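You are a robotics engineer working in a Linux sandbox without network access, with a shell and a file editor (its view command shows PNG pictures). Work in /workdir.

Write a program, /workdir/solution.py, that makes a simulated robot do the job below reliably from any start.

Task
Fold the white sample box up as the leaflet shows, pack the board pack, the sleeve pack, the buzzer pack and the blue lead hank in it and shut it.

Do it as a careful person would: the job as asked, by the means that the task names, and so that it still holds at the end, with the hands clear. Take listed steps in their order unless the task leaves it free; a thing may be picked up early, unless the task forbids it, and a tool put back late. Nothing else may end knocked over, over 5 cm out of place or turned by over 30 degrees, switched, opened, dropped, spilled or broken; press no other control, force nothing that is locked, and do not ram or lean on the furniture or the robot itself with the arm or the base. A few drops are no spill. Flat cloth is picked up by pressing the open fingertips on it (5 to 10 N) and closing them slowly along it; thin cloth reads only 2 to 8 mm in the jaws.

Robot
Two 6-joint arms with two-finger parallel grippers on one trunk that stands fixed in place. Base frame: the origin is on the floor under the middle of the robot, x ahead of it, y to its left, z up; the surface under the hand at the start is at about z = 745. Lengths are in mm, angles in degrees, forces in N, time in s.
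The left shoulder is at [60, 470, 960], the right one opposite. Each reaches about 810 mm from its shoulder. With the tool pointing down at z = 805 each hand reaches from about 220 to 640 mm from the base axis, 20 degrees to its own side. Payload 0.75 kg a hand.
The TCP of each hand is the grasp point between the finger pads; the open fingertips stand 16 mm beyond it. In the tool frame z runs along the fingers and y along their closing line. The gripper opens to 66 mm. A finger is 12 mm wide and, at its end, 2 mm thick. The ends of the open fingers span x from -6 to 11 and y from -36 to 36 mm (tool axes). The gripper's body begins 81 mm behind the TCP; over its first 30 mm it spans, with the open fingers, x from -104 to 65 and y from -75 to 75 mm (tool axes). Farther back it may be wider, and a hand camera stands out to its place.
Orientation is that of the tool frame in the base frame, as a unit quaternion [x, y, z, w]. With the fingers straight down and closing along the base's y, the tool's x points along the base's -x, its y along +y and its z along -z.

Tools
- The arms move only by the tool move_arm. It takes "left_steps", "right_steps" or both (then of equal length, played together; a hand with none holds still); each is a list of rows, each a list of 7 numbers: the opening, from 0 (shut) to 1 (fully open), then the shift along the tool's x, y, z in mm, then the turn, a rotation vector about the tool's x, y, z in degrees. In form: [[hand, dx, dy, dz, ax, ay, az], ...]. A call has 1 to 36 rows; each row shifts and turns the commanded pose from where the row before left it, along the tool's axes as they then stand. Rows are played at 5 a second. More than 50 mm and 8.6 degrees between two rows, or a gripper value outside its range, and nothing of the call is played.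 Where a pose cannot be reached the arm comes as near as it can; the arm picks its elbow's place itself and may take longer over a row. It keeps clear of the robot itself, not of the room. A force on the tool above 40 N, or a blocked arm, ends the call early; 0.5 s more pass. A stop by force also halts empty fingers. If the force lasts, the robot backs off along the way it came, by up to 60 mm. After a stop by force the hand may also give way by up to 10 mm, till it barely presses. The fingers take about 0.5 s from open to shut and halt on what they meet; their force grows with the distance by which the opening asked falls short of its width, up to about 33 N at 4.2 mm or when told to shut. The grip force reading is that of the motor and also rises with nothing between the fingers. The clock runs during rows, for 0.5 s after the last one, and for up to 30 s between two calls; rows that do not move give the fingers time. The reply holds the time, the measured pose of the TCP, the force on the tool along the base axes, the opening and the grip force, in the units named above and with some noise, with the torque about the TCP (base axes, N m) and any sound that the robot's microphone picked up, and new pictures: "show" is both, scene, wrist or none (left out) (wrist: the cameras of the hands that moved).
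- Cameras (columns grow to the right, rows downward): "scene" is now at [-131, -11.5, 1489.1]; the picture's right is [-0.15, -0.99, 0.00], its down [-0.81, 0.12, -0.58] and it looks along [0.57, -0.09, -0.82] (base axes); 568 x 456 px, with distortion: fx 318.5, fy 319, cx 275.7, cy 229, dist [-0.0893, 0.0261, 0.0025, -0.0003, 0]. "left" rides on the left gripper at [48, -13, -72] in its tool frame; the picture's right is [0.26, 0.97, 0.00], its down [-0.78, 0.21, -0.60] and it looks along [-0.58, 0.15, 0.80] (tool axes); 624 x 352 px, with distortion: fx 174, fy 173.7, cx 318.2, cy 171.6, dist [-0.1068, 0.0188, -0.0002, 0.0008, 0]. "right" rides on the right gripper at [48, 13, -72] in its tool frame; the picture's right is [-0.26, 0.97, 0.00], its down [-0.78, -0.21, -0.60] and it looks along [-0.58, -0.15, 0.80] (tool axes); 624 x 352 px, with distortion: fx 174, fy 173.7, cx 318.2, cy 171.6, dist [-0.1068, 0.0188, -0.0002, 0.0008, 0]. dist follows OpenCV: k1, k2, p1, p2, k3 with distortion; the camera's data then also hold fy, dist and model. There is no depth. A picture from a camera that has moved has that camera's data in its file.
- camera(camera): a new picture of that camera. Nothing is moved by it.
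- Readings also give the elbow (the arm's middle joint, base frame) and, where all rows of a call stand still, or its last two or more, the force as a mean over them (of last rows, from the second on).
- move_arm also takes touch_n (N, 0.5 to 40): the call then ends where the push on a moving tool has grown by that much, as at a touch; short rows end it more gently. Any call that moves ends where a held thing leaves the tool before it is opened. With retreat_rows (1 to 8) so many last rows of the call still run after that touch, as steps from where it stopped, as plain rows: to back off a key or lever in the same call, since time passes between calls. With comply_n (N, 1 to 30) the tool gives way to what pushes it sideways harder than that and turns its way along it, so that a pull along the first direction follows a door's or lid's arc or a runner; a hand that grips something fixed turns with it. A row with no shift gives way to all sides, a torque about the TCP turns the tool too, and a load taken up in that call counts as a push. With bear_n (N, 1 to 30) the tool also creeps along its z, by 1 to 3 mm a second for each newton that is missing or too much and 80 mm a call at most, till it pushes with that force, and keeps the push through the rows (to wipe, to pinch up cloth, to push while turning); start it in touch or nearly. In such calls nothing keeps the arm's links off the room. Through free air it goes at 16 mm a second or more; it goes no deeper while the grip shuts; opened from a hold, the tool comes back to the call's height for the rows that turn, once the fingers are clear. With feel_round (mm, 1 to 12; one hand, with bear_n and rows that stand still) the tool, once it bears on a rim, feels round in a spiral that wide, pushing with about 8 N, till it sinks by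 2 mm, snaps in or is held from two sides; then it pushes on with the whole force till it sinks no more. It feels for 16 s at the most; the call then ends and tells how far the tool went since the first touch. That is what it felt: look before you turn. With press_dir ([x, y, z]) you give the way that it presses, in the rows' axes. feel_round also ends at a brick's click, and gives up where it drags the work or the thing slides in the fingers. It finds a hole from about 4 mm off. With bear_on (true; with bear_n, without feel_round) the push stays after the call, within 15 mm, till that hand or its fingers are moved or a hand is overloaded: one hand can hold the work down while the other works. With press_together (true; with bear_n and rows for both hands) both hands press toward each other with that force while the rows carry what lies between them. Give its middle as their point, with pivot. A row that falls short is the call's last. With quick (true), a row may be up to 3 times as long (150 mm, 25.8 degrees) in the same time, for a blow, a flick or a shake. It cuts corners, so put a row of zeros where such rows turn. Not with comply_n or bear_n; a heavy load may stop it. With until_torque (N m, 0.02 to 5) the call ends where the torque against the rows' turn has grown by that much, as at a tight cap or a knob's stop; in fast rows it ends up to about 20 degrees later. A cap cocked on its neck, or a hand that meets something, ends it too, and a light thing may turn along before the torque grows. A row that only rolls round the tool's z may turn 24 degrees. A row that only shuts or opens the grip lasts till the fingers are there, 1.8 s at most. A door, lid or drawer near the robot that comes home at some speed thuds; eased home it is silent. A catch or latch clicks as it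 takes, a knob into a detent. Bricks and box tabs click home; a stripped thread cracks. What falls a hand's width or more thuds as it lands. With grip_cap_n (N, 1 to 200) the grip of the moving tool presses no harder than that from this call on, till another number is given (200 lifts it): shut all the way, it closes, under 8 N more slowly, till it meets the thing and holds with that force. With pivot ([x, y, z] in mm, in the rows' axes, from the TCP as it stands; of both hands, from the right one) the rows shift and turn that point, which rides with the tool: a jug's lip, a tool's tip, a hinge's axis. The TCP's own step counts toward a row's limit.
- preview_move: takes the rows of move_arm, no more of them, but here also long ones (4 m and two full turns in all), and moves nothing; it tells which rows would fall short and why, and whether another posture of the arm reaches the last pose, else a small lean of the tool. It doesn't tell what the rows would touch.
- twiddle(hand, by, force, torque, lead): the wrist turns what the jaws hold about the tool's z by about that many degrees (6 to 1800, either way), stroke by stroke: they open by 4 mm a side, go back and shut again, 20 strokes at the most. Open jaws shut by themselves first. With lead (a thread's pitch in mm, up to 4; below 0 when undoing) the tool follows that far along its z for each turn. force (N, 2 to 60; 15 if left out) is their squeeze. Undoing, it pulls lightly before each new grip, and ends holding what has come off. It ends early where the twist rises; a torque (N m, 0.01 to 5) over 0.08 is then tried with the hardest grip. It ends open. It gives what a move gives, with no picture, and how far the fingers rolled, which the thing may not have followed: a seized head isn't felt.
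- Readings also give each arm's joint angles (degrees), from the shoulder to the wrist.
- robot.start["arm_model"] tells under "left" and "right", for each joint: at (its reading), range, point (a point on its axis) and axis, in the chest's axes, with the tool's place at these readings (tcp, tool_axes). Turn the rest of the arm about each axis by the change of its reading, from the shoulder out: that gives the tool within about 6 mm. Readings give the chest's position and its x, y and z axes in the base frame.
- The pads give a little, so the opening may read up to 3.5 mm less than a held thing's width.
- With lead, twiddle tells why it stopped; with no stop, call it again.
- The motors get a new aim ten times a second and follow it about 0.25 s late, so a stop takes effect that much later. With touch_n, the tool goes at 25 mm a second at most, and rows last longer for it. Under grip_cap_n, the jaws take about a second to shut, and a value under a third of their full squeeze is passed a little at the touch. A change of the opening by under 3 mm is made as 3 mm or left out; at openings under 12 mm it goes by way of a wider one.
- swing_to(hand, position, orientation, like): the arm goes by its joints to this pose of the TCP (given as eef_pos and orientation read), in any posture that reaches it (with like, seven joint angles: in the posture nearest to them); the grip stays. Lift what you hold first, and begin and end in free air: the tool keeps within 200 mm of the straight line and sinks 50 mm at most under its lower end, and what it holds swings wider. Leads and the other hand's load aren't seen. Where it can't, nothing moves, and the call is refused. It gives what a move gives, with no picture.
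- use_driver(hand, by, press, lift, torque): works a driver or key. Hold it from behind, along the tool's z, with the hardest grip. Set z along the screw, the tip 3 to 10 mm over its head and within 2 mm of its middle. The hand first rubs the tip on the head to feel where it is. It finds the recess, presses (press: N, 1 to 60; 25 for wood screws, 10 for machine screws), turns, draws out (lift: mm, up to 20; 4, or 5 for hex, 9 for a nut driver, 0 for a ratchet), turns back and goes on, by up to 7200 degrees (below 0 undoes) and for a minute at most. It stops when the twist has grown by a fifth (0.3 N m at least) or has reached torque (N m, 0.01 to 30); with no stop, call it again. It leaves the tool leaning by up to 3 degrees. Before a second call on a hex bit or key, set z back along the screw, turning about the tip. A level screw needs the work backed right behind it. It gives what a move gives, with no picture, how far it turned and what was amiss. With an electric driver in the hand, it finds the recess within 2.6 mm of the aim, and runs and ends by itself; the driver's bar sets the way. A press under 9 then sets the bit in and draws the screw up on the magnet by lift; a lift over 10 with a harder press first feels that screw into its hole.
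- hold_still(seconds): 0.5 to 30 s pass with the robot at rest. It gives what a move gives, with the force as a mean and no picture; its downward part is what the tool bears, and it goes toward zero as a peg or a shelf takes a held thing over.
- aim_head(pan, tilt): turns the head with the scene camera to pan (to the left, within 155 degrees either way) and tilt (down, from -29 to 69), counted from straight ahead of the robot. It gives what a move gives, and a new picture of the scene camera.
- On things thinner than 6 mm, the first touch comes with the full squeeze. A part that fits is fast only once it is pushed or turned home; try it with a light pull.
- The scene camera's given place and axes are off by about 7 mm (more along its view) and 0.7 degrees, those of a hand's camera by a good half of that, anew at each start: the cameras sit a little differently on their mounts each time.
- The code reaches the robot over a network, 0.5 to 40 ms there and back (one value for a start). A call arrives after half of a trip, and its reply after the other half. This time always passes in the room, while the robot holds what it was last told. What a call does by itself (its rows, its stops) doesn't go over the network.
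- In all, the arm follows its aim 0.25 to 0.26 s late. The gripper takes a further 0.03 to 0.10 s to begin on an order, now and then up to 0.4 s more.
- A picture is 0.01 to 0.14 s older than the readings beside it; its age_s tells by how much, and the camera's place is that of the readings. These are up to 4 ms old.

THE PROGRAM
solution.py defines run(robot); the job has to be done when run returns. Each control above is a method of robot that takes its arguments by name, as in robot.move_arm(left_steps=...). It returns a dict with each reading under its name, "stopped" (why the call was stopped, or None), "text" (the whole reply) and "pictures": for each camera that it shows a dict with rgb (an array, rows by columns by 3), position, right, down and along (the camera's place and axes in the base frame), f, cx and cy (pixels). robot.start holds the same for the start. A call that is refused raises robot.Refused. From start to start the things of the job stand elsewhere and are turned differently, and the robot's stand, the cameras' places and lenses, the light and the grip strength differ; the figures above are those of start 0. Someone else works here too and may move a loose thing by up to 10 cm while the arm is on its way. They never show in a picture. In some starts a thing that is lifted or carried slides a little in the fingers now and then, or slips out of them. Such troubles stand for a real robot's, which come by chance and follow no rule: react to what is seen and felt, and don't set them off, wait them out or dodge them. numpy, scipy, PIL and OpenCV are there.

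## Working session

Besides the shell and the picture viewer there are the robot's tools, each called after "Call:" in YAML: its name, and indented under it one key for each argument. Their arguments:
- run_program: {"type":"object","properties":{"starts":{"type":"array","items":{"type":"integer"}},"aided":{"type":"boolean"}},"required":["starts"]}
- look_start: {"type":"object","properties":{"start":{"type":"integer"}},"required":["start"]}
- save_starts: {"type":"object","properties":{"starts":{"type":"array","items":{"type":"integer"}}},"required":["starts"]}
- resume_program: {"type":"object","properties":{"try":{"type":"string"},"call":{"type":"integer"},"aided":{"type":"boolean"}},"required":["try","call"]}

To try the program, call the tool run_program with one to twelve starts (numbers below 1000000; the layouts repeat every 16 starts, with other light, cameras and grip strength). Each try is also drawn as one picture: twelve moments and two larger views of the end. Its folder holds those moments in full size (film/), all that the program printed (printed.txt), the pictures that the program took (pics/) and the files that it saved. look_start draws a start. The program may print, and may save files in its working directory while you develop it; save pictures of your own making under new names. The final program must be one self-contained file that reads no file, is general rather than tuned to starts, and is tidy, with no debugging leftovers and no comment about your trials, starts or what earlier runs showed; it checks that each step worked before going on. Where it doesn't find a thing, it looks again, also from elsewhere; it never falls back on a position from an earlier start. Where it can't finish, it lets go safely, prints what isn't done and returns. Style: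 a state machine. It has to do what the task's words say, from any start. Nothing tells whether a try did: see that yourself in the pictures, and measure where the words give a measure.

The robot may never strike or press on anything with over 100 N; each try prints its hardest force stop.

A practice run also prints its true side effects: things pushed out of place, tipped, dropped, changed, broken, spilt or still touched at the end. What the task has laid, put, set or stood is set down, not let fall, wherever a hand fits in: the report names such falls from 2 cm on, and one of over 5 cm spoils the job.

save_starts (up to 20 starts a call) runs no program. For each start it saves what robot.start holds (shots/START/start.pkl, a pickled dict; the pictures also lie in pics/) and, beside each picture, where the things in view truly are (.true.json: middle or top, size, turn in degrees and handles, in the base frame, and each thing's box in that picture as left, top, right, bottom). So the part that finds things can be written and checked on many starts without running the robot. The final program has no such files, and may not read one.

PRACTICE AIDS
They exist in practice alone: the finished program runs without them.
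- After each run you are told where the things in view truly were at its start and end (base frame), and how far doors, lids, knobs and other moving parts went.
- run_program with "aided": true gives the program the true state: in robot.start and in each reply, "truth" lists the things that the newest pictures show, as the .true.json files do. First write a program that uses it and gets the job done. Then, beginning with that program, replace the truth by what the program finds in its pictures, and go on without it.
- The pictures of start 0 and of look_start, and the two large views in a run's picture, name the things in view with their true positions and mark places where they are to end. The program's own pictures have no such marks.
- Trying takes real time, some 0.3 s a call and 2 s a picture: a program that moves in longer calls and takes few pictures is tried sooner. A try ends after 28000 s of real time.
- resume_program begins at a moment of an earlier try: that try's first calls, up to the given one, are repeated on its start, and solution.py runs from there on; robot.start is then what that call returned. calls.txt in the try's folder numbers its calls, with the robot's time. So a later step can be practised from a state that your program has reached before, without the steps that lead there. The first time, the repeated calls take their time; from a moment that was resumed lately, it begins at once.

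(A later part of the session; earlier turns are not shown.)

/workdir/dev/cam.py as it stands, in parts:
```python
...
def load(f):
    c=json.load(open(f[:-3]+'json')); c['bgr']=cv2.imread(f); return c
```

```bash
cd /workdir && sed -n 331,620p src/e_job.py; cat src/z_run.py; cat dev/h.py; cat build.py
```

```text
    def see_front(self, expected):
        """How far up the front wall is."""
        self.locate('right', 'scene', guesses=[expected] + FRONTS[1:])
        return self.belief.angle('front')

    def front(self):
        """The left hand lifts the blank so that the right fingers get under its front end and push the wall up."""
        left, right = self.left, self.right
        if self.belief.angle('front') > 20:
            return 'roll'
        self.hold_side()
        self.carry(left, self.work_x, 130)
        self.approach(right, self.box.way((-10, -215, 60), leaning(40), 0))
        box, (p, R) = self.box, left.pose(left.goal.q)
        self.move(right, box.way((-10, -202, 14)), Way(), free=True)
        self.move(left, Way(p + 30 * EZ, turn(box.axes[:, 0] * rad(-5)) @ R), pace=8)
        self.move(right, box.way((-10, -182, 10)), pace=8)
        self.play({right: right.line([box.way((-10, -170, 18)), box.way((-5, -150, 30))], pace=4),
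                   left: left.line([Way(p, R)], pace=4)})
        if left.lag()[2] < -9:
            raise Trouble('the box has slid in the left hand')
        self.move(right, box.way((0, -125, 36)), box.way((10, -105, 40)), box.way((10, -83, 40), push=3 * EY),
                  box.way((10, -200, 40), push=0), box.way((10, -215, 95)), pace=8)
        if self.see_front({'front': 35}) < 20:
            raise Trouble('the front wall does not come up')
        return 'roll'

    def roll(self):
        """One finger keeps the front wall up while the other turns the inner wall over and down."""
        arm, front = self.right, self.belief.angle('front')
        if not 20 <= front < 80:
            return 'front' if front < 20 else 'lock'
        self.hold_side()
        self.carry(self.left, self.work_x, 25)
        self.approach(arm, self.box.way((10, -205, 95), leaning(40), 0), 95)
        box, self.heard = self.box, ''

        def way(angle, radius, lean, opening, force=4):
            a = rad(angle)
            normal = V(0, np.cos(a), -np.sin(a))
            point = V(10, -76 + radius * np.sin(a), 52 + radius * np.cos(a)) - 4.5 * normal
            return box.way(point, leaning(lean), opening, force * normal, V(0, opening / 2, 16))

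        if self.belief.angle('top') + self.belief.angle('inner') < 50:
            # The fingertips keep to the inner wall's face, since they would catch in a crease.
            sweep = [(130, front - 11)] + [(80, angle) for angle in np.linspace(front - 11, 86, 6)]
            self.move(arm, *[box.way((10, -79 - r * np.cos(rad(a)), r * np.sin(rad(a)))) for r, a in sweep], pace=10)
            self.move(arm, way(15, 31, 40, 0), way(35, 36, 30, 0), way(60, 36, 20, 20),
                      way(75, 36, 12, 40), way(90, 36, 8, 50), pace=8)
        else:
            self.move(arm, *[box.way((10, y, z), leaning(lean), JAW, tip=V(0, -JAW / 2, 16)) for y, z, lean in
                             ((-190, 60, 50), (-140, 30, 55), (-110, 28, 55), (-83, 36, 45), (-83, 40, 20))], pace=10)
        self.move(arm, way(105, 36, 4, 50, 5), way(120, 36, 0, 47, 6), way(135, 36, 0, 40, 7), pace=8)
        self.move(arm, way(150, 36, 0, 30, 5), way(165, 36, 0, 20, 2), box.way((10, -75.8, 26), None, 0, 0), pace=8)
        self.slide_home(10)
        return 'lock'

    def slide_home(self, x):
        """Pinch both walls together, then slide down them with a light grip, which draws the tabs into their slots."""
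        arm, box = self.right, self.box
        self.move(arm, *dwell(5, opening=0), grip_cap_n=200)
        for squeeze, height in ((10, 20), (14, 14), (18, 8)):
            if 6 < arm.opening < 12 and self.heard.count('click') < 2:
                self.move(arm, *dwell(3), grip_cap_n=squeeze)
                self.move(arm, box.way((x, -75.8, height), push=-squeeze * EZ), *dwell(8), pace=3)
        self.move(arm, Way(push=0), *dwell(4, opening=25), box.way((x, -75.8, 95)), grip_cap_n=200)
        if self.see_front(LOCKED) < 80:
            raise Trouble('the inner wall does not stay down')

    def lock(self):
        """Unless both tabs have clicked, slide the inner wall home over each."""
        for x in (-40, 40):
            if self.heard.count('click') < 2:
                self.hold_side()
                self.approach(self.right, self.box.way((x, -75.8, 80), leaning(0), 36), guesses=FRONTS)
                if self.belief.angle('front') < 80:
                    return 'roll'
                self.move(self.right, self.box.way((x, -75.8, 26)), pace=12)
                self.slide_home(x)
        for name, angle in LOCKED.items():
            self.belief.bend(name, angle)
        return 'back'

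    # ------------------------------------------------------------ the back wall, the wings and the flap

    def at_flap(self, off=0.0, pitch=0.0, opening=None, push=0.0, **angles):
        return self.panel('flap', pitch, angles).way((0, 296 + off, 0), tool(-EY, x=-EX), opening, -push * EY)

    def back(self):
        """The left hand takes the lid by its flap and raises it with the back wall."""
        left, right, back, lid = self.left, self.right, self.belief.angle('back') - 2, self.belief.angle('lid') - 1
        if back > 30:
            return 'wings'
        self.hold_front()
        self.carry(right, 389, 25)
        pitch = np.clip(27 - back - lid, 0, 30)
        self.travel(left, self.at_flap(55, pitch, JAW, back=back, lid=lid), max(140, self.headroom))
        with self.tipped(pitch):
            self.move(left, self.at_flap(0, pitch, back=back, lid=lid))
            self.holding[left] = 'flap'
            self.grip(left, 0.8, 5, 'the flap', 6)
            stages = [(pitch * max(0, 1 - 2 * k), back + (88 - back) * k, lid + (8 - lid) * min(1, 3 * k))
                      for k in np.linspace(0, 1, 22)]
            self.play({left: left.line([self.at_flap(0, pitch, back=back, lid=lid) for pitch, back, lid in stages], 30, 7),
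                       right: right.line([self.at_front(pitch) for pitch, _, _ in stages], 30, 7)})
            self.wait(15)
            self.move(left, self.at_flap(back=88, lid=16), pace=8)
            self.move(left, *[self.at_flap(push=10 * np.sin(np.pi * k), back=88 - 50 * k, lid=16 + 44 * k)
                              for k in np.linspace(0, 1, 12)])
            self.wait(4)
            self.move(left, *[self.at_flap(back=38, lid=60 - 35 * k) for k in np.linspace(0, 1, 8)], pace=30)
        self.belief.bend('back', 37)
        self.belief.bend('lid', 25)
        self.locate('scene', 'left', guesses=LIDS[:3])
        if self.belief.angle('back') < 30:
            raise Trouble('the back wall does not stay up')
        return 'wings'

    def fold_wing(self, s):
        """Grip a wing from the lid's end and twist it well past square."""
        arm, wing = self.left, HALF[s] + ' wing'
        fingers = V(-s * np.sin(rad(20)), -np.cos(rad(20)), 0)

        def way(angle, off=0.0, opening=None):
            frame = self.panel(wing, pitch, {wing: angle})
            return frame.way(V(s * 113, 242, 0) - off * fingers, tool(fingers, x=-s * EX), opening)

        self.carry(self.right, *((365, 30, 18) if s > 0 else (389, 30, -5)))
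        self.locate('scene', 'right', guesses=angles_of(wing, 45, 88))
        start, pitch = self.belief.angle(wing), np.clip(74 - self.belief.angle('back') - self.belief.angle('lid'), 0, 30)
        self.travel(arm, way(start, 50, JAW), 240)
        with self.tipped(pitch):
            self.move(arm, way(start))
            self.holding[arm] = wing
            self.grip(arm, 0.8, 5, 'the ' + wing, 6)
            self.move(arm, *[way(angle) for angle in np.linspace(start, 155, 22)], swing=8)
            self.wait(15)
            self.move(arm, *[way(angle) for angle in np.linspace(155, 90, 9)], swing=8)
        self.belief.bend(wing, 88)
        self.locate('scene', 'left', guesses=angles_of(wing, 30, 0))
        if self.belief.angle(wing) < 75:
            raise Trouble(f'the {wing} does not stay in')
        self.belief.bend(wing, 87.5, 1.5)
        self.done.add(wing)

    def wings(self):
        self.hold_front()
        for s in (1, -1):
            if HALF[s] + ' wing' not in self.done:
                self.fold_wing(s)
        return 'flap'

    def flap(self):
        arm = self.left
        self.hold_front()
        self.carry(self.right, 389, 30, -5)
        self.locate('scene', 'right', guesses=angles_of('flap', 25, 53))
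        back, start = self.belief.angle('back'), self.belief.angle('flap')
        if start > 40:
            return 'fill'
        self.travel(arm, self.at_flap(52, opening=JAW), 250)
        self.move(arm, self.at_flap(2))
        self.holding[arm] = 'flap'
        self.grip(arm, 0.8, 5, 'the flap', 6)
        for relaxed, stages in ((start, np.linspace(0, 1, 16)), (55, np.linspace(1, 0, 9))):
            self.move(arm, *[self.at_flap(2, back=back + (16 - back) * k, flap=relaxed + (110 - relaxed) * k)
                             for k in stages], swing=8)
        self.release(arm)
        self.belief.bend('flap', 53)
        self.locate('scene', 'left', guesses=angles_of('flap', 0))
        if self.belief.angle('flap') < 35:
            raise Trouble('the flap does not stay in')
        return 'fill'

    # ------------------------------------------------------------ packing and shutting

    def berth(self, pack):
        """The place on the box's floor that is nearest to a pack's own and clear of the packs already there."""
        places = grid((-39, -27), (40, 32), 1)[..., :2].reshape(-1, 2)
        room = np.full(len(places), 8.0)
        for other, spot in self.packed.items():
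            size = np.abs(rz(spot.yaw)[:2, :2]) @ (other.length, other.width) + (pack.length, pack.width)
            room = np.minimum(room, (np.abs(places - spot.point[:2]) - size / 2 - (0, 4)).max(1))
        return self.box.point(*places[np.argmax(room - 0.2 * norm(places - BERTHS[pack], axis=1))], CARD)

    def note_packed(self, pack, spot):
        self.packed[pack] = Spot(self.box.local(spot.point), spot.yaw - self.belief['place'][2])
        self.spots.pop(pack, None)

    def stow(self, pack):
        """Set a pack down in its berth, after seeing that the box is still there, and look that it lies in it."""
        self.pick(pack)
        self.done.add(pack)
        for _ in range(3):
            aimed = self.berth(pack)
            self.hover(aimed, self.belief['place'][2], 63)
            self.locate('right', 'scene')
            if norm(self.berth(pack) - aimed) < 12:
                self.set_down(self.berth(pack), self.belief['place'][2], 71)
                spot = self.find_inside(pack)
                if spot:
                    return self.note_packed(pack, spot)
                break
        raise Trouble(f'the {pack.name} is not seen in the box')

    def fallen_in(self, pack):
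        """Where a pack that was lost on its way lies in the box, or None."""
        for x in (50, -20):
            self.travel(self.right, self.box.way((x, -5, 100), DOWN, JAW), 100)
            spot = self.find_inside(pack)
            if spot:
                return spot
        return None

    def fill(self):
        """Stow the packs. One that has fallen into the box is taken up again, unless that keeps failing."""
        self.bring(self.right, self.work_x, -10)
        self.park(self.left, height=self.headroom)
        for pack in self.loose:
            spot = pack in self.done and self.fallen_in(pack)
            if spot and self.tries['fill'] > 3:
                self.note_packed(pack, spot)
                continue
            if spot:
                self.spots[pack] = spot
            self.stow(pack)
        return 'shut'

    def behind_lid(self, back, lid, on_lid=0.0, on_wall=0.0, off=0.0):
        """The left hand's way with one fingertip behind the back wall and the other behind the lid."""
        box, angles = self.box, {'back': back, 'lid': lid}
        wall, top = self.panel('back', angles=angles), self.panel('lid', angles=angles)
        low = box.local(wall.point(0, 111, -CARD / 2))
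        high = min((box.local(top.point(0, y, -CARD / 2)) for y in np.arange(170, 200, 0.5)),
                   key=lambda point: abs(norm(point - low) - JAW))
        axes = leaning(max(28, deg(np.arctan2(low[1] - high[1], high[2] - low[2]))) - 90)
        return box.way(high + axes[:, 1] * JAW / 2 - off * axes[:, 2], axes, JAW,
                       on_lid * top.axes[:, 2] @ box.axes - on_wall * EY)

    def astride(self, upper, lower, forward=0.0, down=0.0):
        """The right hand's way with one fingertip on the lid and the other before the flap."""
        upper, lower = V(0, *upper), V(0, *lower)
        gap = upper - lower
        return self.box.way((upper + lower) / 2, leaning(deg(np.arctan2(gap[2], gap[1]))), min(JAW, norm(gap)),
                            (0, forward, -down))

    def shut(self):
        """The left hand brings the lid over, the right hand tucks the flap in and presses the lid down."""
        left, right, astride, behind = self.left, self.right, self.astride, self.behind_lid
        self.bring(right, self.work_x, -10)
        self.approach(right, self.box.way((0, -110, 75), leaning(45), 0), 75)
        self.move(right, self.box.way((0, -90, 38)), self.box.way((0, -82, 38)), pace=10)
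        self.locate('scene', 'right', moved=3)
        box, back, lid = self.box, self.belief.angle('back'), self.belief.angle('lid')
        start = behind(back, lid, off=70)
        self.travel(left, start._replace(point=start.point + 60 * box.axes[:, 1]), 240)
        self.move(left, start, behind(back, lid, off=5), free=True)
        self.move(left, *[behind(back + (90 - back) * k, lid + (35 - lid) * k, 2 * k) for k in np.linspace(0, 1, 12)],
                  *[behind(90, 35 + 31 * k, 3, 1.5 * (1 - k)) for k in np.linspace(0, 1, 10)])
        for name, angle in (('back', 90), ('lid', 66)):
            self.belief.bend(name, angle)
        self.move(right, box.way((0, -130, 42)), box.way((0, -135, 140), leaning(20)), astride((-38, 145), (-104, 145)),
                  astride((-38, 106), (-103, 95), 0, 1), pace=15)
        self.move(left, box.way((0, 85, 80), leaning(-45), JAW, 0), box.way((0, 100, 75), opening=0), Way(),
                  box.way((0, 90, 46)), box.way((0, 77, 46)), pace=8)
        self.move(right, astride((-35, 106), (-92, 95), 0, .5), astride((-33, 106), (-82, 92), 0, .5),
                  astride((-30, 106), (-74, 88), .5, .5), astride((-28, 106), (-66, 84), 1, .5),
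                  astride((-28, 106), (-62, 81), 1.5, .5), pace=4)
        self.move(right, astride((-31, 96), (-63, 71), 1.5, 1), astride((-34, 84), (-66, 59), 1.5, 1), pace=4)
        self.move(right, astride((-36, 76), (-76, 60), 0, 1.5), astride((-40, 70), (-86, 64), 0, 2),
                  astride((-42, 54), (-88, 60), 0, 3), pace=4)
        self.wait(25)
        self.move(left, box.way((0, 140, 70)), pace=10)
        self.move(right, Way(push=0), box.way((0, -100, 120)), pace=10)
        for name, angle in (('back', 89), ('lid', 92), ('flap', 88)):
            self.belief.bend(name, angle)
        return 'inspect'

    def inspect(self):
        self.park(self.left, self.right)
        self.wait(10)
        self.overview(guesses=LIDS)
        if self.belief.angle('back') + self.belief.angle('lid') < 174:
            return 'shut'
        return 'finished'

    # ------------------------------------------------------------ going from state to state

    def let_go(self):
        """Set down what is carried, open the hands, draw them back along the fingers and park them."""
        if self.load and abs(self.right.opening - self.load[0].width) < 10:
            with contextlib.suppress(Trouble):
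                self.put_aside(66)
        self.load = None
        self.holding.clear()
        for arm in (self.right, self.left):
            with contextlib.suppress(Trouble):
                self.move(arm, *dwell(4, opening=min(JAW, arm.opening + 20), push=0), grip_cap_n=200)
        for arm in sorted((self.right, self.left), key=lambda arm: -arm.where()[2]):
            p, R = arm.pose(arm.goal.q)
            with contextlib.suppress(Trouble):
                self.move(arm, Way(p - 50 * R[:, 2]), pace=12, free=True)
            with contextlib.suppress(Trouble):
                self.park(arm, height=self.headroom)

    def step(self, state):
        """Carry out a state and give the next one. After trouble, let go and see how the box is now."""
        self.tries[state] += 1
        try:
            return getattr(self, state)()
        except Trouble as trouble:
            self.note(state, trouble)
        self.let_go()
        with contextlib.suppress(Trouble):
            self.overview(moved=12, guesses=DOUBTS.get(state, [{}]))
        return state

    @staticmethod
    def note(state, trouble):
        print(f'{state}: {trouble}')


def run(robot):
    job, state = Job(robot), 'survey'
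    while state != 'finished' and job.tries[state] < MOST_TRIES:
        state = job.step(state)
    if state != 'finished':
        job.let_go()
        print('Not done:', ', '.join(dict.fromkeys(list(STATES.values())[list(STATES).index(state):])))
# dev harness: executes src/*, adds logging, checkpoints and dry runs
import sys,pickle,glob,json,os,time,traceback,types
sys.path.insert(0,'/workdir/dev'); sys.path.insert(0,'/workdir')
for _f in sorted(glob.glob('/workdir/src/*.py')):
    if not _f.endswith('z_run.py'): _src=globals().get('_src','')+open(_f).read()
_src+=open('/workdir/src/z_run.py').read()
open('/tmp/all.py','w').write(_src); exec(compile(_src,'/tmp/all.py','exec'))
from mont import mont
np.set_printoptions(precision=1,suppress=True,linewidth=220)
TN={'left side':'ls','right side':'rs','left front ear':'lfe','right front ear':'rfe','left back ear':'lbe','right back ear':'rbe','front':'fw','top':'top','inner':'in','back':'bw','lid':'lid','left wing':'lw','right wing':'rw','flap':'flap'}
def cname(k): return {'front wall':'front','wall top':'top','inner wall':'inner','back wall':'back'}.get(k,k.replace('lid wing','wing').replace('lid flap','flap'))
LOG=[None]
def log(*a):
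    if LOG[0] is None: print(*a)
    else: print(*a,file=LOG[0],flush=True)
class Spy:
    """wraps robot: counts calls, keeps the truth"""
    def __init__(s,robot): s._r=robot; s.start=robot.start; s.n=0; s.truth={}; s.Refused=robot.Refused; s.t=0; s.fresh=set(); s.took(robot.start)
    def took(s,r):
        s.last=r; s.t=r.get('time',s.t); s.fresh=set()
        for t in r.get('truth',[]) or []:
            k=cname(t['name'].replace('white sample box','').strip() or 'box'); s.truth[k]=t; s.fresh.add(k)
        if r.get('heard'): log('   HEARD',s.n,r['heard'])
        return r
    def __getattr__(s,k):
        f=getattr(s._r,k)
        def g(**a):
            r=f(**a); s.n+=1; return s.took(r)
        return g
def truebox(spy):
    G={'right side':(86.5,0),'left side':(-86.5,0),'back':(0,79),'front':(0,-79),'box':(0,0)}; T=spy.truth
    ks=[k for k in G if k in spy.fresh]
    if len(ks)<3: return None
    A=np.array([G[k] for k in ks],float); B=np.array([T[k].get('pivot',T[k]['centre'])[:2] for k in ks])
    a=(A-A.mean(0))@[1,1j]; b=(B-B.mean(0))@[1,1j]; y=np.angle((b*a.conj()).sum())
    return np.r_[B.mean(0)-rz(y)[:2,:2]@A.mean(0),y]
def overlay(b,v,x=None,sc=2,full=False):
    x=b.x if x is None else x
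    im=cv2.resize(v.rgb[...,::-1],None,fx=sc,fy=sc,interpolation=cv2.INTER_CUBIC)
    c=b.contour(v,x)
    P=lambda p:tuple(int(round(a*sc+(sc-1)/2)) for a in p)
    if full:
        for p in v.project(b.camera(v,x),b.rim(x)): cv2.circle(im,P(p),0,(255,0,0),-1)
    if len(c.pick):
        off,found=b.find_edges(v,c,2.5)
        for p,o,f,sh in zip(c.uv,off,found,c.shade): cv2.circle(im,P(p),1,((200,200,0) if sh else (0,200,0)) if f and abs(o)<1.2 else (255,0,255) if sh else (0,0,255),-1)
    return im
def loadview(f,q=None):
    c=json.load(open(f[:-3]+'json')); c['rgb']=cv2.imread(f)[...,::-1].copy(); return View(f.split('_')[-1][:-4],c,q)
def records(path):
    with open(path,'rb') as fh:
        try:
            while 1: yield pickle.load(fh)
        except EOFError: pass
def setb(b,r):
    if 'belief' in r: vars(b).update(copy.deepcopy(r['belief'])); return
    old=['box','creases','scene mount','scene glare',None,'left joints','left mount','left glare','right joints','right mount','right glare']; n=0; I=[];O=[]
    for k in old:
        m=6 if k is None else len(b.at[k])
        if k: I+=list(b.at[k]); O+=range(n,n+m)
        n+=m
    b.x[I]=r['x'][O]; b.cov[np.ix_(I,I)]=r['cov'][np.ix_(O,O)]; b.backdrop=r['backdrop']; b.calibrated=b.cov[b.at['left mount'][0],b.at['left mount'][0]]<1e-6; b.adopt(Fit(b.x,b.cov,0,0))
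    for k in CREASES:
        i=b.crease(k)
        if b.cov[i,i]>1e-7: b.creep[i]=rad(4 if 'ear' in k else 1)
        elif 'ear' in k and b.angle(k): b.creep[i]=rad(1.5)
def rundir(r): return r if os.path.isdir(r) else sorted(glob.glob(f'/workdir/runs/{r}*'))[-1]
def views(run):
    """(picture number, view, belief before it, truth) of a run"""
    d=rundir(run); out={}
    for r in records(d+'/views.pkl'):
        b=Belief(); setb(b,r); v=View(r['name'],{**r['pic'],'rgb':cv2.imdecode(r['png'],1)},r['q']); v.rec=r; out[r['n']]=(v,b,r['truth'])
    return out
BYNAME={p.name:p for p in PACKS}
def site():
    fr=[f for f in traceback.extract_stack() if f.filename.endswith('all.py') and f.name not in('move','play','travel','look','sight','locate','grip','wait','approach','see_front','overview','call','<listcomp>','<genexpr>','run')]
    return f'{fr[-1].name}:{fr[-1].lineno}' if fr else 'exp'
_best=best_spot; LASTSPOT=[]
def best_spot(scores,least,points,base,taken):
    LASTSPOT[:]=_best(scores,-1,points,base,taken),np.max(scores); return _best(scores,least,points,base,taken)
def _logged(fn):
    def g(belief,view,pack,*a,**k):
        r=fn(belief,view,pack,*a,**k); t=SPY[0].truth.get(pack.name) if SPY else None; sp,score=LASTSPOT
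        if SPY: log(f'    {pack.name[:6]} {fn.__name__[5:]} {score:.2f} {"at" if r else "NONE"}',sp.point[:2],round(deg(sp.yaw)),*(('err',(sp.point-t['centre'])[:2],round((deg(sp.yaw)-t['yaw']+90)%180-90),'tilt',t['tilt'],'z',t['centre'][2]) if t and pack.name in SPY[0].fresh else ()))
        return r
    return g
find_on_table,find_in_box=_logged(find_on_table),_logged(find_in_box)
SPY=[]; WATCH=[]; ARGS=[]
class Dev(Job):
    def __init__(s,robot):
        super().__init__(Spy(robot)); SPY[:]=[s.robot]
    def play(s,plans,**k):
        try: super().play(plans,**k)
        finally:
            for a in plans: log(f'[{s.robot.n}] {site()} {a.hand[0]}',s.box.local(a.where(a.goal.tip)),'lag',a.lag()@s.box.axes,'o',a.opening,'F',round(norm(s.robot.last[a.hand+'_contact_force'])),s.watch())
    def watch(s):
        r=s.robot; t=truebox(r); ks=[k for k in WATCH if k in r.truth]
        return ' '.join(f"{TN[k]}{'' if k in r.fresh else '?'}={r.truth[k]['now']:.0f}" for k in ks if abs(r.truth[k]['now'])>.5)
    def look(s,name,aim=None):
        v=super().look(name,aim); r=s.robot; b=s.belief; pic={k:x for k,x in r.last['pictures'][name].items() if k!='rgb'}
        with open('views.pkl','ab') as f: pickle.dump(dict(n=r.n,name=name,pic=pic,png=cv2.imencode('.png',v.rgb)[1],q=v.q,belief=vars(b),truth={k:r.truth[k] for k in r.fresh},site=site(),args=ARGS[-1] if ARGS else None,held=bool(s.holding),all=r.truth),f)
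        return v
    def report(s,tag):
        r,b=s.robot,s.belief; t=truebox(r); P=V(1,1,180/np.pi)
        log(f'[{r.n}] {site()} {tag}',b['place']*P,*(('err',(b['place']-t)*P) if t is not None else ()),
            ' '.join(f"{TN[k]}={b.angle(k):.0f}/{r.truth[k]['now']:.0f}" for k in CREASES if k in r.truth and (abs(r.truth[k]['now']-b.angle(k))>3.5 or b.cov[b.crease(k),b.crease(k)]>rad(1.5)**2 or k in WATCH and b.angle(k))))
    def sight(s,camera,**k):
        ARGS.append(k); v=super().sight(camera,**k); ARGS.clear(); s.report(f'SEE {camera} {FITS[-1] if v else ("FAIL",TRIED[-4:])}'); return v
    def calibrate_arm(s,arm,target):
        n=len(FITS)
        try: super().calibrate_arm(arm,target)
        finally: b=s.belief; s.report(f'CAL {FITS[n:]} {deg(b[arm.hand+" joints"])} {b[arm.hand+" mount"][:3]} z {b["box"][3]:.1f} glare {b[arm.hand+" glare"]}')
    def peek(s,*cams):
        for c in cams or ('scene',): s.look(c); s.report('peek')
    def save(s,state):
        r=s.robot.hold_still(seconds=.5)
        d={k:v for k,v in vars(s).items() if k not in('note','robot','belief','arms','left','right','packed','spots','holding','load','done')}
        st=dict(state=state,key=(r['time'],*r['left_eef_pos'],*r['right_eef_pos']),belief=vars(s.belief),n=s.robot.n,truth=s.robot.truth,vars=d,
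                packed={p.name:tuple(v) for p,v in s.packed.items()},done=[getattr(k,'name',k) for k in s.done],spots={p.name:tuple(v) for p,v in s.spots.items()},holding={a.hand:v for a,v in s.holding.items()},
                arms={h:dict(goal=tuple(a.goal),lean=a.lean,command=a.command,doubt=a.doubt) for h,a in s.arms.items()})
        with open('ck2.pkl','ab') as f: pickle.dump(st,f)
        log(f'== {state}: call {s.robot.n} t={r["time"]:.0f}')
    def load_(s,st):
        setb(s.belief,st); s.robot.n=st['n']; s.robot.truth={**st['truth'],**s.robot.truth}; vars(s).update(st['vars'])
        s.packed={BYNAME[n]:Spot(*v) if len(v)==2 else Spot(v,0.) for n,v in st.get('packed',{}).items()}; s.done={BYNAME.get(k,k) for k in st.get('done',s.done)}; s.spots={BYNAME[n]:Spot(*v[:2]) for n,v in st['spots'].items()}; s.holding={s.arms[h]:v for h,v in st['holding'].items()}
        for h,a in s.arms.items():
            d=st['arms'][h]; a.goal=Step(*d['goal']); a.lean,a.command,a.doubt=d['lean'],d['command'],d['doubt']
        return st['state']
    def restore(s):
        r=s.robot.start
        if r['time']==0: return 'survey'
        key=V(r['time'],*r['left_eef_pos'],*r['right_eef_pos'])
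        for f in sorted(glob.glob('/workdir/runs/*/ck2.pkl'))[::-1]:
            for st in records(f):
                d=np.abs(V(*st['key'])-key)
                if d[0]<.06 and d[1:].max()<.8: return s.load_(st)
        raise SystemExit('no checkpoint')
FITS,TRIED=[],[]
_adopt,_fit=Belief.adopt,Belief.fit
def _a(s,f): FITS.append((f.good,f.bad)); _adopt(s,f)
def _f(s,*a,**k): f=_fit(s,*a,**k); TRIED.append((f.good,f.bad)); return f
Belief.adopt,Belief.fit=_a,_f
def drive(robot,stop='finished',first=None,troubles=2,cls=None):
    LOG[0]=open('log.txt','w'); j=(cls or Dev)(robot); state=j.restore(); state=first or state; t0=time.time(); n=[0]
    def note(state,e):
        m=f'TROUBLE in {state} call {j.robot.n}: {e} '+str([t.lineno for t in traceback.extract_tb(e.__traceback__) if t.filename.endswith('all.py')][1:]); log(m); print(m); n[0]+=1
        j.peek('scene','left','right')
    j.note=note
    while state not in (stop,'finished') and j.tries[state]<MOST_TRIES and n[0]<=troubles:
        try: state=j.step(state)
        except Exception: log(traceback.format_exc()); print(traceback.format_exc(-2)); break
        j.save(state)
    print('ended at',state,'t',round(j.robot.t),'calls',j.robot.n,'real',round(time.time()-t0))
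    return j
import glob,sys
src=open('/workdir/src/head.txt').read()+''.join(open(f).read() for f in sorted(glob.glob('/workdir/src/*.py')))
compile(src,'solution.py','exec'); open(sys.argv[1] if len(sys.argv)>1 else '/workdir/solution.py','w').write(src); print(len(src.splitlines()),'lines, widest',max(map(len,src.splitlines())))
```

```bash
cd /workdir && cp solution.py dev/stub.py && python3 build.py && cat dev/stub.py && grep -n "TB" dev/dryrun.py | head -3 && ls runs | tail -15 && ls shots | head -50 | tr '\n' ' '
```

```text
1739 lines, widest 123
import sys; sys.path.insert(0,'/workdir/dev')
from h import *
WATCH[:]=['left side','right side','front','back','lid','flap','left wing','right wing']
def run(robot): drive(robot,troubles=3)
50:TB=[(194,-448,554),(234,-324,618),(282,-316,670),(334,-368,715),(242,-368,610),(194,-432,574),(294,-324,670),(290,-480,666),(230,-424,626),(242,-432,626),(274,-336,650),(210,-408,590),(238,-376,605),(338,-320,722),(214,-392,554),(238,-440,600)]
61:        super().__init__(FakeRobot(l)); s.T={}; s.l=l; s.leaf=TB[l][2]; s.rows=0; s.strokes=0
64:        h.find_table=lambda *a:TB[l]; h.find_on_table=h.find_in_box=lambda b,v,p,*a,**k:s.true[p]
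054_start6
054_start7
054_start8
055_start10
055_start11
055_start12
055_start13
055_start14
055_start15
055_start19
055_start2
055_start20
055_start21
055_start22
055_start9
0 1 10 11 12 13 14 15 2 3 4 5 6 7 8 9 
```

Call:
run_program:
  starts: [2]

```text
start 2: the program ran to its end; ended at 804 s after 314 calls; force stops 0; side effects: none; picture: runs/056_start2/film.png
truly, at the start (base frame, mm): white sample box middle [463.0, 227.0, 746.0], turned 8.0 degrees; board pack middle [607.0, -44.0, 755.0], turned -72.0 degrees; white sample box inside top [463.0, 229.0, 748.0], turned 8.0 degrees; sleeve pack middle [318.0, -6.0, 754.0], turned -167.0 degrees; buzzer pack middle [394.0, -221.0, 754.0], turned 146.0 degrees; blue lead hank middle [426.0, -139.0, 755.0], turned -144.0 degrees; white sample box left front ear middle [366.0, 107.0, 746.0], turned to -0.0 degrees (shut 90.0, open 0.0); white sample box left side middle [352.0, 211.0, 746.0], turned to 0.0 degrees (shut 90.0, open 0.0); white sample box front wall middle [477.0, 123.0, 746.0], turned to -0.0 degrees (shut 90.0, open 0.0); white sample box left back ear middle [338.0, 315.0, 746.0], turned to 0.0 degrees (shut 90.0, open 0.0); white sample box wall top middle [481.0, 94.0, 746.0], turned to -0.0 degrees (shut 90.0, open 0.0); white sample box inner wall middle [485.0, 66.0, 746.0], turned to -0.0 degrees (shut 90.0, open 0.0); white sample box back wall middle [448.0, 331.0, 746.0], turned to -0.0 degrees (shut 90.0, open 0.0); white sample box right front ear middle [588.0, 138.0, 746.0], turned to -0.0 degrees (shut 90.0, open 0.0); white sample box left lid wing middle [334.0, 418.0, 746.0], turned to 0.0 degrees (shut 90.0, open 0.0); white sample box right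 side middle [574.0, 242.0, 746.0], turned to 0.0 degrees (shut 90.0, open 0.0)
truly, at the end (base frame, mm): white sample box middle [377.0, -20.0, 746.0], turned -1.0 degrees; board pack middle [419.0, 13.0, 758.0], turned -1.0 degrees; white sample box inside top [377.0, -18.0, 748.0], turned -1.0 degrees; sleeve pack middle [341.0, 7.0, 757.0], turned -178.0 degrees; buzzer pack middle [424.0, -42.0, 757.0], turned -177.0 degrees; blue lead hank middle [343.0, -46.0, 758.0], turned 179.0 degrees; white sample box wall top middle [376.0, -96.0, 798.0], turned to 77.9 degrees (shut 90.0, open 0.0); white sample box left front ear middle [319.0, -95.0, 772.0], turned to 89.6 degrees (shut 90.0, open 0.0); white sample box front wall middle [376.0, -99.0, 772.0], turned to 89.6 degrees (shut 90.0, open 0.0); white sample box inner wall middle [376.0, -92.0, 774.0], turned to 101.1 degrees (shut 90.0, open 0.0); white sample box right front ear middle [433.0, -96.0, 772.0], turned to 89.6 degrees (shut 90.0, open 0.0); white sample box left back ear middle [320.0, 57.0, 772.0], turned to 89.5 degrees (shut 90.0, open 0.0); white sample box back wall middle [378.0, 61.0, 772.0], turned to 87.6 degrees (shut 90.0, open 0.0); white sample box right back ear middle [436.0, 56.0, 772.0], turned to 89.5 degrees (shut 90.0, open 0.0)
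truly, parts that move: white sample box left front ear turns from 90 (shut) to 0 (open) degrees: -0 at the start, -62.1 to 143 on the way, 89.6 at the end; white sample box left side turns from 90 (shut) to 0 (open) degrees: 0 at the start, 0 to 155.7 on the way, 89.9 at the end; white sample box front wall turns from 90 (shut) to 0 (open) degrees: -0 at the start, -3.9 to 90.1 on the way, 89.6 at the end; white sample box left back ear turns from 90 (shut) to 0 (open) degrees: 0 at the start, -62.1 to 145.9 on the way, 89.5 at the end; white sample box wall top turns from 90 (shut) to 0 (open) degrees: -0 at the start, -0.2 to 93.3 on the way, 77.9 at the end; white sample box inner wall turns from 90 (shut) to 0 (open) degrees: -0 at the start, -0.1 to 111.7 on the way, 101.1 at the end; white sample box back wall turns from 90 (shut) to 0 (open) degrees: -0 at the start, -0.8 to 90.5 on the way, 87.6 at the end; white sample box right front ear turns from 90 (shut) to 0 (open) degrees: -0 at the start, -50.9 to 149 on the way, 89.6 at the end
```

Call:
look_start:
  start: 12

```text
time: 0.0
left_eef_pos: [365.9, 202.4, 1001.2]
left_orientation: [-0.001, 1.0, 0.004, -0.003]
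left_contact_force: [-1.1, -0.2, -0.6]
left_wrist_torque: [0.0, -0.01, 0.01]
left_opening: 66.1
left_gripper_force: 0.1
left_joint angles: [41.2, 10.2, 0.0, 88.1, -0.1, 82.2, 41.3]
left_elbow: [144.1, 396.0, 1244.9]
right_eef_pos: [382.7, -168.7, 971.7]
right_orientation: [0.0, 1.0, -0.004, -0.004]
right_contact_force: [-0.6, 0.1, 0.2]
right_wrist_torque: [0.01, 0.01, 0.01]
right_opening: 66.1
right_gripper_force: 0.0
right_joint angles: [43.1, 17.9, 0.0, 82.8, -0.1, 80.0, 43.0]
right_elbow: [168.9, -368.1, 1227.0]
chest position: [0.0, 0.0, 960.1]
chest axes: [[1.0, 0.0004, 0.0], [-0.0004, 1.0, 0.0], [0.0, 0.0, 1.0]]
head pan, tilt: [11.4, 54.5]
pictures: runs/057_start12/pics/000_scene.png, runs/057_start12/pics/000_right.png, runs/057_start12/pics/000_left.png
```

View /workdir/runs/056_start2/film.png

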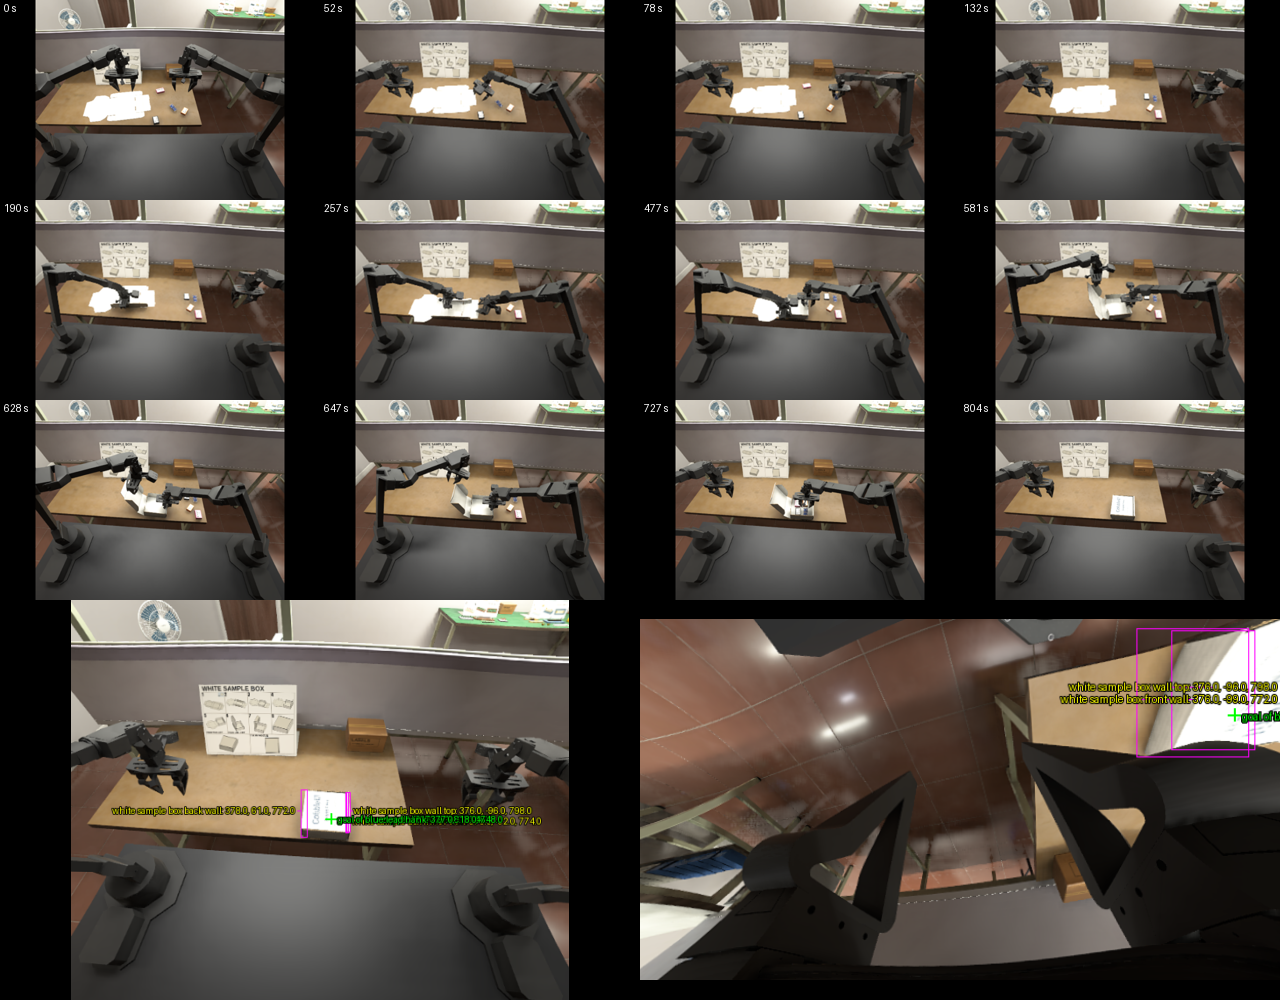

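```bash
cd /workdir && python3 -c "
import cv2
im=cv2.imread('runs/057_start12/pics/000_scene.png'); cv2.imwrite('/tmp/o.png',cv2.resize(im,None,fx=2,fy=2,interpolation=cv2.INTER_CUBIC))"; cat runs/055_start12/log.txt | head -60; python3 - <<'E'
import json,glob
for l in range(16):
    T=json.load(open(f'/workdir/shots/{l}/pics/000_scene.true.json')) if glob.glob(f'/workdir/shots/{l}/pics/000_scene.true.json') else None
    if T is None: print(glob.glob(f'/workdir/shots/{l}/*')); break
    T=T if isinstance(T,list) else T.get('things',T)
    print(l,[(t['name'][:8],[round(x) for x in t['centre'][:2]]) for t in T if not t['name'].startswith('white sample box ')])
E
```

```text
[1] park:816 l [290.3 429.1 214.6] lag [-0.3  0.9  0.4] o 66.1 F 13 
[1] park:816 r [ 289.2 -432.3  212.7] lag [0.8 2.3 2.3] o 66.1 F 14 
[2] survey:1193 SEE scene (318, 3) [399.  240.8 -30.1] err [-1.   3.2  0.1] 
== calibrate: call 3 t=6
[4] calibrate:1200 SEE scene (273, 3) [400.6 239.3 -30.1] err [0.7 1.6 0.1] 
[5] calibrate_arm:913 l [ -4.6  -1.6 137.5] lag [2.3 0.3 2.5] o 66.1 F 13 
[7] calibrate_arm:913 l [45.4 12.8 79.4] lag [ 0.3 -0.6  0.6] o 66.1 F 7 
[9] calibrate_arm:913 l [-55.7  10.5  80.5] lag [-0.1 -0.2 -0.5] o 66.1 F 13 
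[11] calibrate_arm:913 l [-2.5 48.3 79.2] lag [ 0.1 -0.3  0.9] o 66.1 F 13 
[13] calibrate_arm:913 l [ 30.9 -43.6  79.2] lag [ 1.  -1.2  0.8] o 66.1 F 14 
[14] calibrate:1205 CAL [(140, 8), (202, 7), (123, 2), (103, 3), (127, 3)] [-0.5 -0.5  0.   3.7  0.3  0.1] [ 3.   1.8 -4.2] z -0.1 glare [0.] [398.1 230.5 -30.2] err [-1.9 -7.1 -0. ] 
[15] park:816 l [-194.   118.9  215.3] lag [ 0.1 -0.9 -0.2] o 66.1 F 12 
[16] calibrate_arm:913 r [  83.7 -147.5  137.8] lag [2.1 0.2 2.3] o 66.1 F 32 
[18] calibrate_arm:913 r [  98.1 -102.5   67.4] lag [-0.5  1.2 12.6] o 66.1 F 18 
[20] calibrate_arm:913 r [  83.9 -200.4   82. ] lag [-0.7 -0.8 -2. ] o 66.1 F 25 
[22] calibrate_arm:913 r [ 126.8 -153.5   82.3] lag [-1.3 -0.  -2.3] o 66.1 F 27 
[24] calibrate_arm:913 r [  38.3 -110.1   78.9] lag [0.7 0.2 1.1] o 66.1 F 23 
[25] calibrate:1205 CAL [(238, 5), (102, 4), (255, 6), (96, 4), (167, 2)] [-1.6 -0.4  0.6  3.4  1.3 -2.7] [ 1.4 -7.3  8.9] z 0.1 glare [-0.] [398.  236.9 -30. ] err [-2.  -0.7  0.2] 
[26] park:816 r [ 240.6 -629.8  214. ] lag [-0.2 -1.6  0.9] o 66.1 F 14 
[27] calibrate:1207 SEE scene (282, 2) [398.  236.9 -30. ] err [-2.  -0.7  0.2] 
== clear: call 28 t=68
[29] clear:1215 SEE scene (282, 2) [398. 237. -30.] err [-2.  -0.6  0.2] 
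    board  on_table 0.76 at [ 374. -272.] 128 err [0. 1.] 2 tilt 0 z 755.0
    buzzer on_table 0.03 NONE [251.5  63. ] 165 err [-378.5  229. ] -89 tilt 0 z 754.0
    blue l on_table 0.51 at [376.5 -22. ] 105 err [-6.5 -1. ] 2 tilt 0 z 755.0
    sleeve on_table 0.71 at [ 304. -137.] 105 err [ 1. -1.] -2 tilt 0 z 754.0
[30] park:816 r [ 240.6 -632.1  213.6] lag [-0.2  0.6  1.3] o 66.1 F 13 
    board  on_table 0.76 at [ 374. -272.] 128 err [0. 1.] 2 tilt 0 z 755.0
    buzzer on_table 0.03 NONE [251.5  63. ] 165 err [-378.5  229. ] -89 tilt 0 z 754.0
    blue l on_table 0.51 at [376.5 -22. ] 105 err [-6.5 -1. ] 2 tilt 0 z 755.0
    sleeve on_table 0.70 at [ 304. -137.] 105 err [ 1. -1.] -2 tilt 0 z 754.0
[32] seek:969 r [ 216.9 -448.9  153.8] lag [-1.  -0.4 -3.9] o 66.1 F 14 
    board  on_table 0.62 at [ 366.5 -274.5] 128 err [-7.5 -1.5] 2 tilt 0 z 755.0
    buzzer on_table 0.09 NONE [509.  73.] 120 err [-121.  239.] 46 tilt 0 z 754.0
    blue l on_table 0.56 at [371.5 -24.5] 105 err [-11.5  -3.5] 2 tilt 0 z 755.0
    sleeve on_table 0.40 at [ 301.5 -137. ] 105 err [-1.5 -1. ] -2 tilt 0 z 754.0
[34] seek:969 r [ 273.5 -348.1  151.1] lag [-1.1  0.8 -1.2] o 66.1 F 20 
    board  on_table 0.70 at [ 369. -277.] 128 err [-5. -4.] 2 tilt 0 z 755.0
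    buzzer on_table 0.03 NONE [ 411.5 -149.5] 30 err [-218.5   16.5] -44 tilt 0 z 754.0
    blue l on_table 0.04 NONE [574.   15.5] 60 err [191.   36.5] -43 tilt 0 z 755.0
    sleeve on_table 0.29 at [584.  58.] 60 err [281. 194.] -47 tilt 0 z 754.0
[36] seek:969 r [ 206.8 -237.2  150.2] lag [ 0.6  2.5 -0.2] o 66.1 F 31 
    board  on_table 0.66 at [ 369.  -279.5] 128 err [-5.  -6.5] 2 tilt 0 z 755.0
    buzzer on_table 0.23 NONE [531.5 -19.5] 0 err [-98.5 146.5] -74 tilt 0 z 754.0
    blue l on_table 0.25 at [381.5 -27. ] 98 err [-1.5 -6. ] -6 tilt 0 z 755.0
    sleeve on_table 0.20 at [524.   60.5] 68 err [221.  196.5] -40 tilt 0 z 754.0
[38] seek:969 r [ 145.7 -327.2  150.3] lag [ 0.1 -0.8 -0.3] o 66.1 F 20 
    board  on_table 0.80 at [ 371.5 -277. ] 128 err [-2.5 -4. ] 2 tilt 0 z 755.0
    buzzer on_table 0.28 NONE [414. -17.] 68 err [-216.  149.] -6 tilt 0 z 754.0
    blue l on_table 0.54 at [374. -22.] 105 err [-9. -1.] 2 tilt 0 z 755.0
    sleeve on_table 0.52 at [ 299. -137.] 105 err [-4. -1.] -2 tilt 0 z 754.0
TROUBLE in clear call 39: the buzzer pack is not found [1218, 972]
[40] step:1717 peek [398. 237. -30.] err [-2.  -0.6  0.2] 
[41] step:1717 peek [398. 237. -30.] err [-2.  -0.6  0.2] 
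[42] step:1717 peek [398. 237. -30.] err [-2.  -0.6  0.2] 
[43] let_go:1703 r [ 145.3 -327.5  150.2] lag [ 0.6 -0.6 -0.3] o 66.1 F 21 
[44] let_go:1703 l [-196.5  114.7  214.7] lag [ 2.1 -0.5 -1.3] o 66.1 F 2 
[45] let_go:1707 l [-193.5  115.1  262.9] lag [-0.8 -0.9  0.5] o 66.1 F 8 
[46] park:816 l [-188.1  113.2  216.8] lag [-2.  -0.2 -1.9] o 66.1 F 7 
[47] let_go:1707 r [ 144.  -326.9  200. ] lag [ 1.9 -1.1 -0.1] o 66.1 F 9 
0 [('white sa', [323, 157]), ('board pa', [537, -38]), ('sleeve p', [432, -53]), ('buzzer p', [495, -153]), ('blue lea', [323, -251])]
1 [('white sa', [377, 215]), ('board pa', [427, -55]), ('sleeve p', [313, -139]), ('buzzer p', [570, 3]), ('blue lea', [410, -147]), ('leaflet', [714, 234])]
2 [('white sa', [463, 227]), ('board pa', [607, -44]), ('sleeve p', [318, -6]), ('buzzer p', [394, -221]), ('blue lea', [426, -139])]
3 [('white sa', [496, 202]), ('board pa', [576, -38]), ('sleeve p', [391, -178]), ('buzzer p', [554, -271]), ('blue lea', [474, -107])]
4 [('white sa', [375, 219]), ('board pa', [312, -40]), ('sleeve p', [549, -122]), ('buzzer p', [477, -52]), ('blue lea', [338, -173])]
5 [('white sa', [328, 86]), ('board pa', [330, -187]), ('sleeve p', [494, -329]), ('buzzer p', [497, -119]), ('blue lea', [318, -301])]
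6 [('white sa', [463, 254]), ('board pa', [422, -187]), ('sleeve p', [350, -21]), ('buzzer p', [475, -27]), ('blue lea', [601, -42])]
7 [('white sa', [449, 90]), ('board pa', [575, -375]), ('sleeve p', [345, -306]), ('buzzer p', [543, -116]), ('blue lea', [551, -270])]
8 [('white sa', [457, 166]), ('board pa', [540, -97]), ('sleeve p', [388, -183]), ('buzzer p', [385, -70]), ('blue lea', [543, -192])]
9 [('white sa', [397, 111]), ('board pa', [413, -224]), ('sleeve p', [294, -170]), ('buzzer p', [607, -235]), ('blue lea', [438, -137])]
10 [('white sa', [417, 162]), ('board pa', [594, -79]), ('sleeve p', [418, -106]), ('buzzer p', [575, -7]), ('blue lea', [501, -101])]
11 [('white sa', [311, 161]), ('board pa', [300, -140]), ('sleeve p', [296, -253]), ('buzzer p', [500, -18]), ('blue lea', [473, -139])]
12 [('white sa', [400, 238]), ('board pa', [374, -273]), ('sleeve p', [303, -136]), ('buzzer p', [630, -166]), ('blue lea', [383, -21])]
13 [('white sa', [486, 340]), ('board pa', [460, -228]), ('sleeve p', [437, 85]), ('buzzer p', [609, -79]), ('blue lea', [470, -88])]
14 [('white sa', [407, 213]), ('board pa', [346, -65]), ('sleeve p', [315, -219]), ('buzzer p', [470, -30]), ('blue lea', [409, -229])]
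15 [('white sa', [452, 113]), ('board pa', [316, -329]), ('sleeve p', [332, -136]), ('buzzer p', [436, -151]), ('blue lea', [548, -141])]
```

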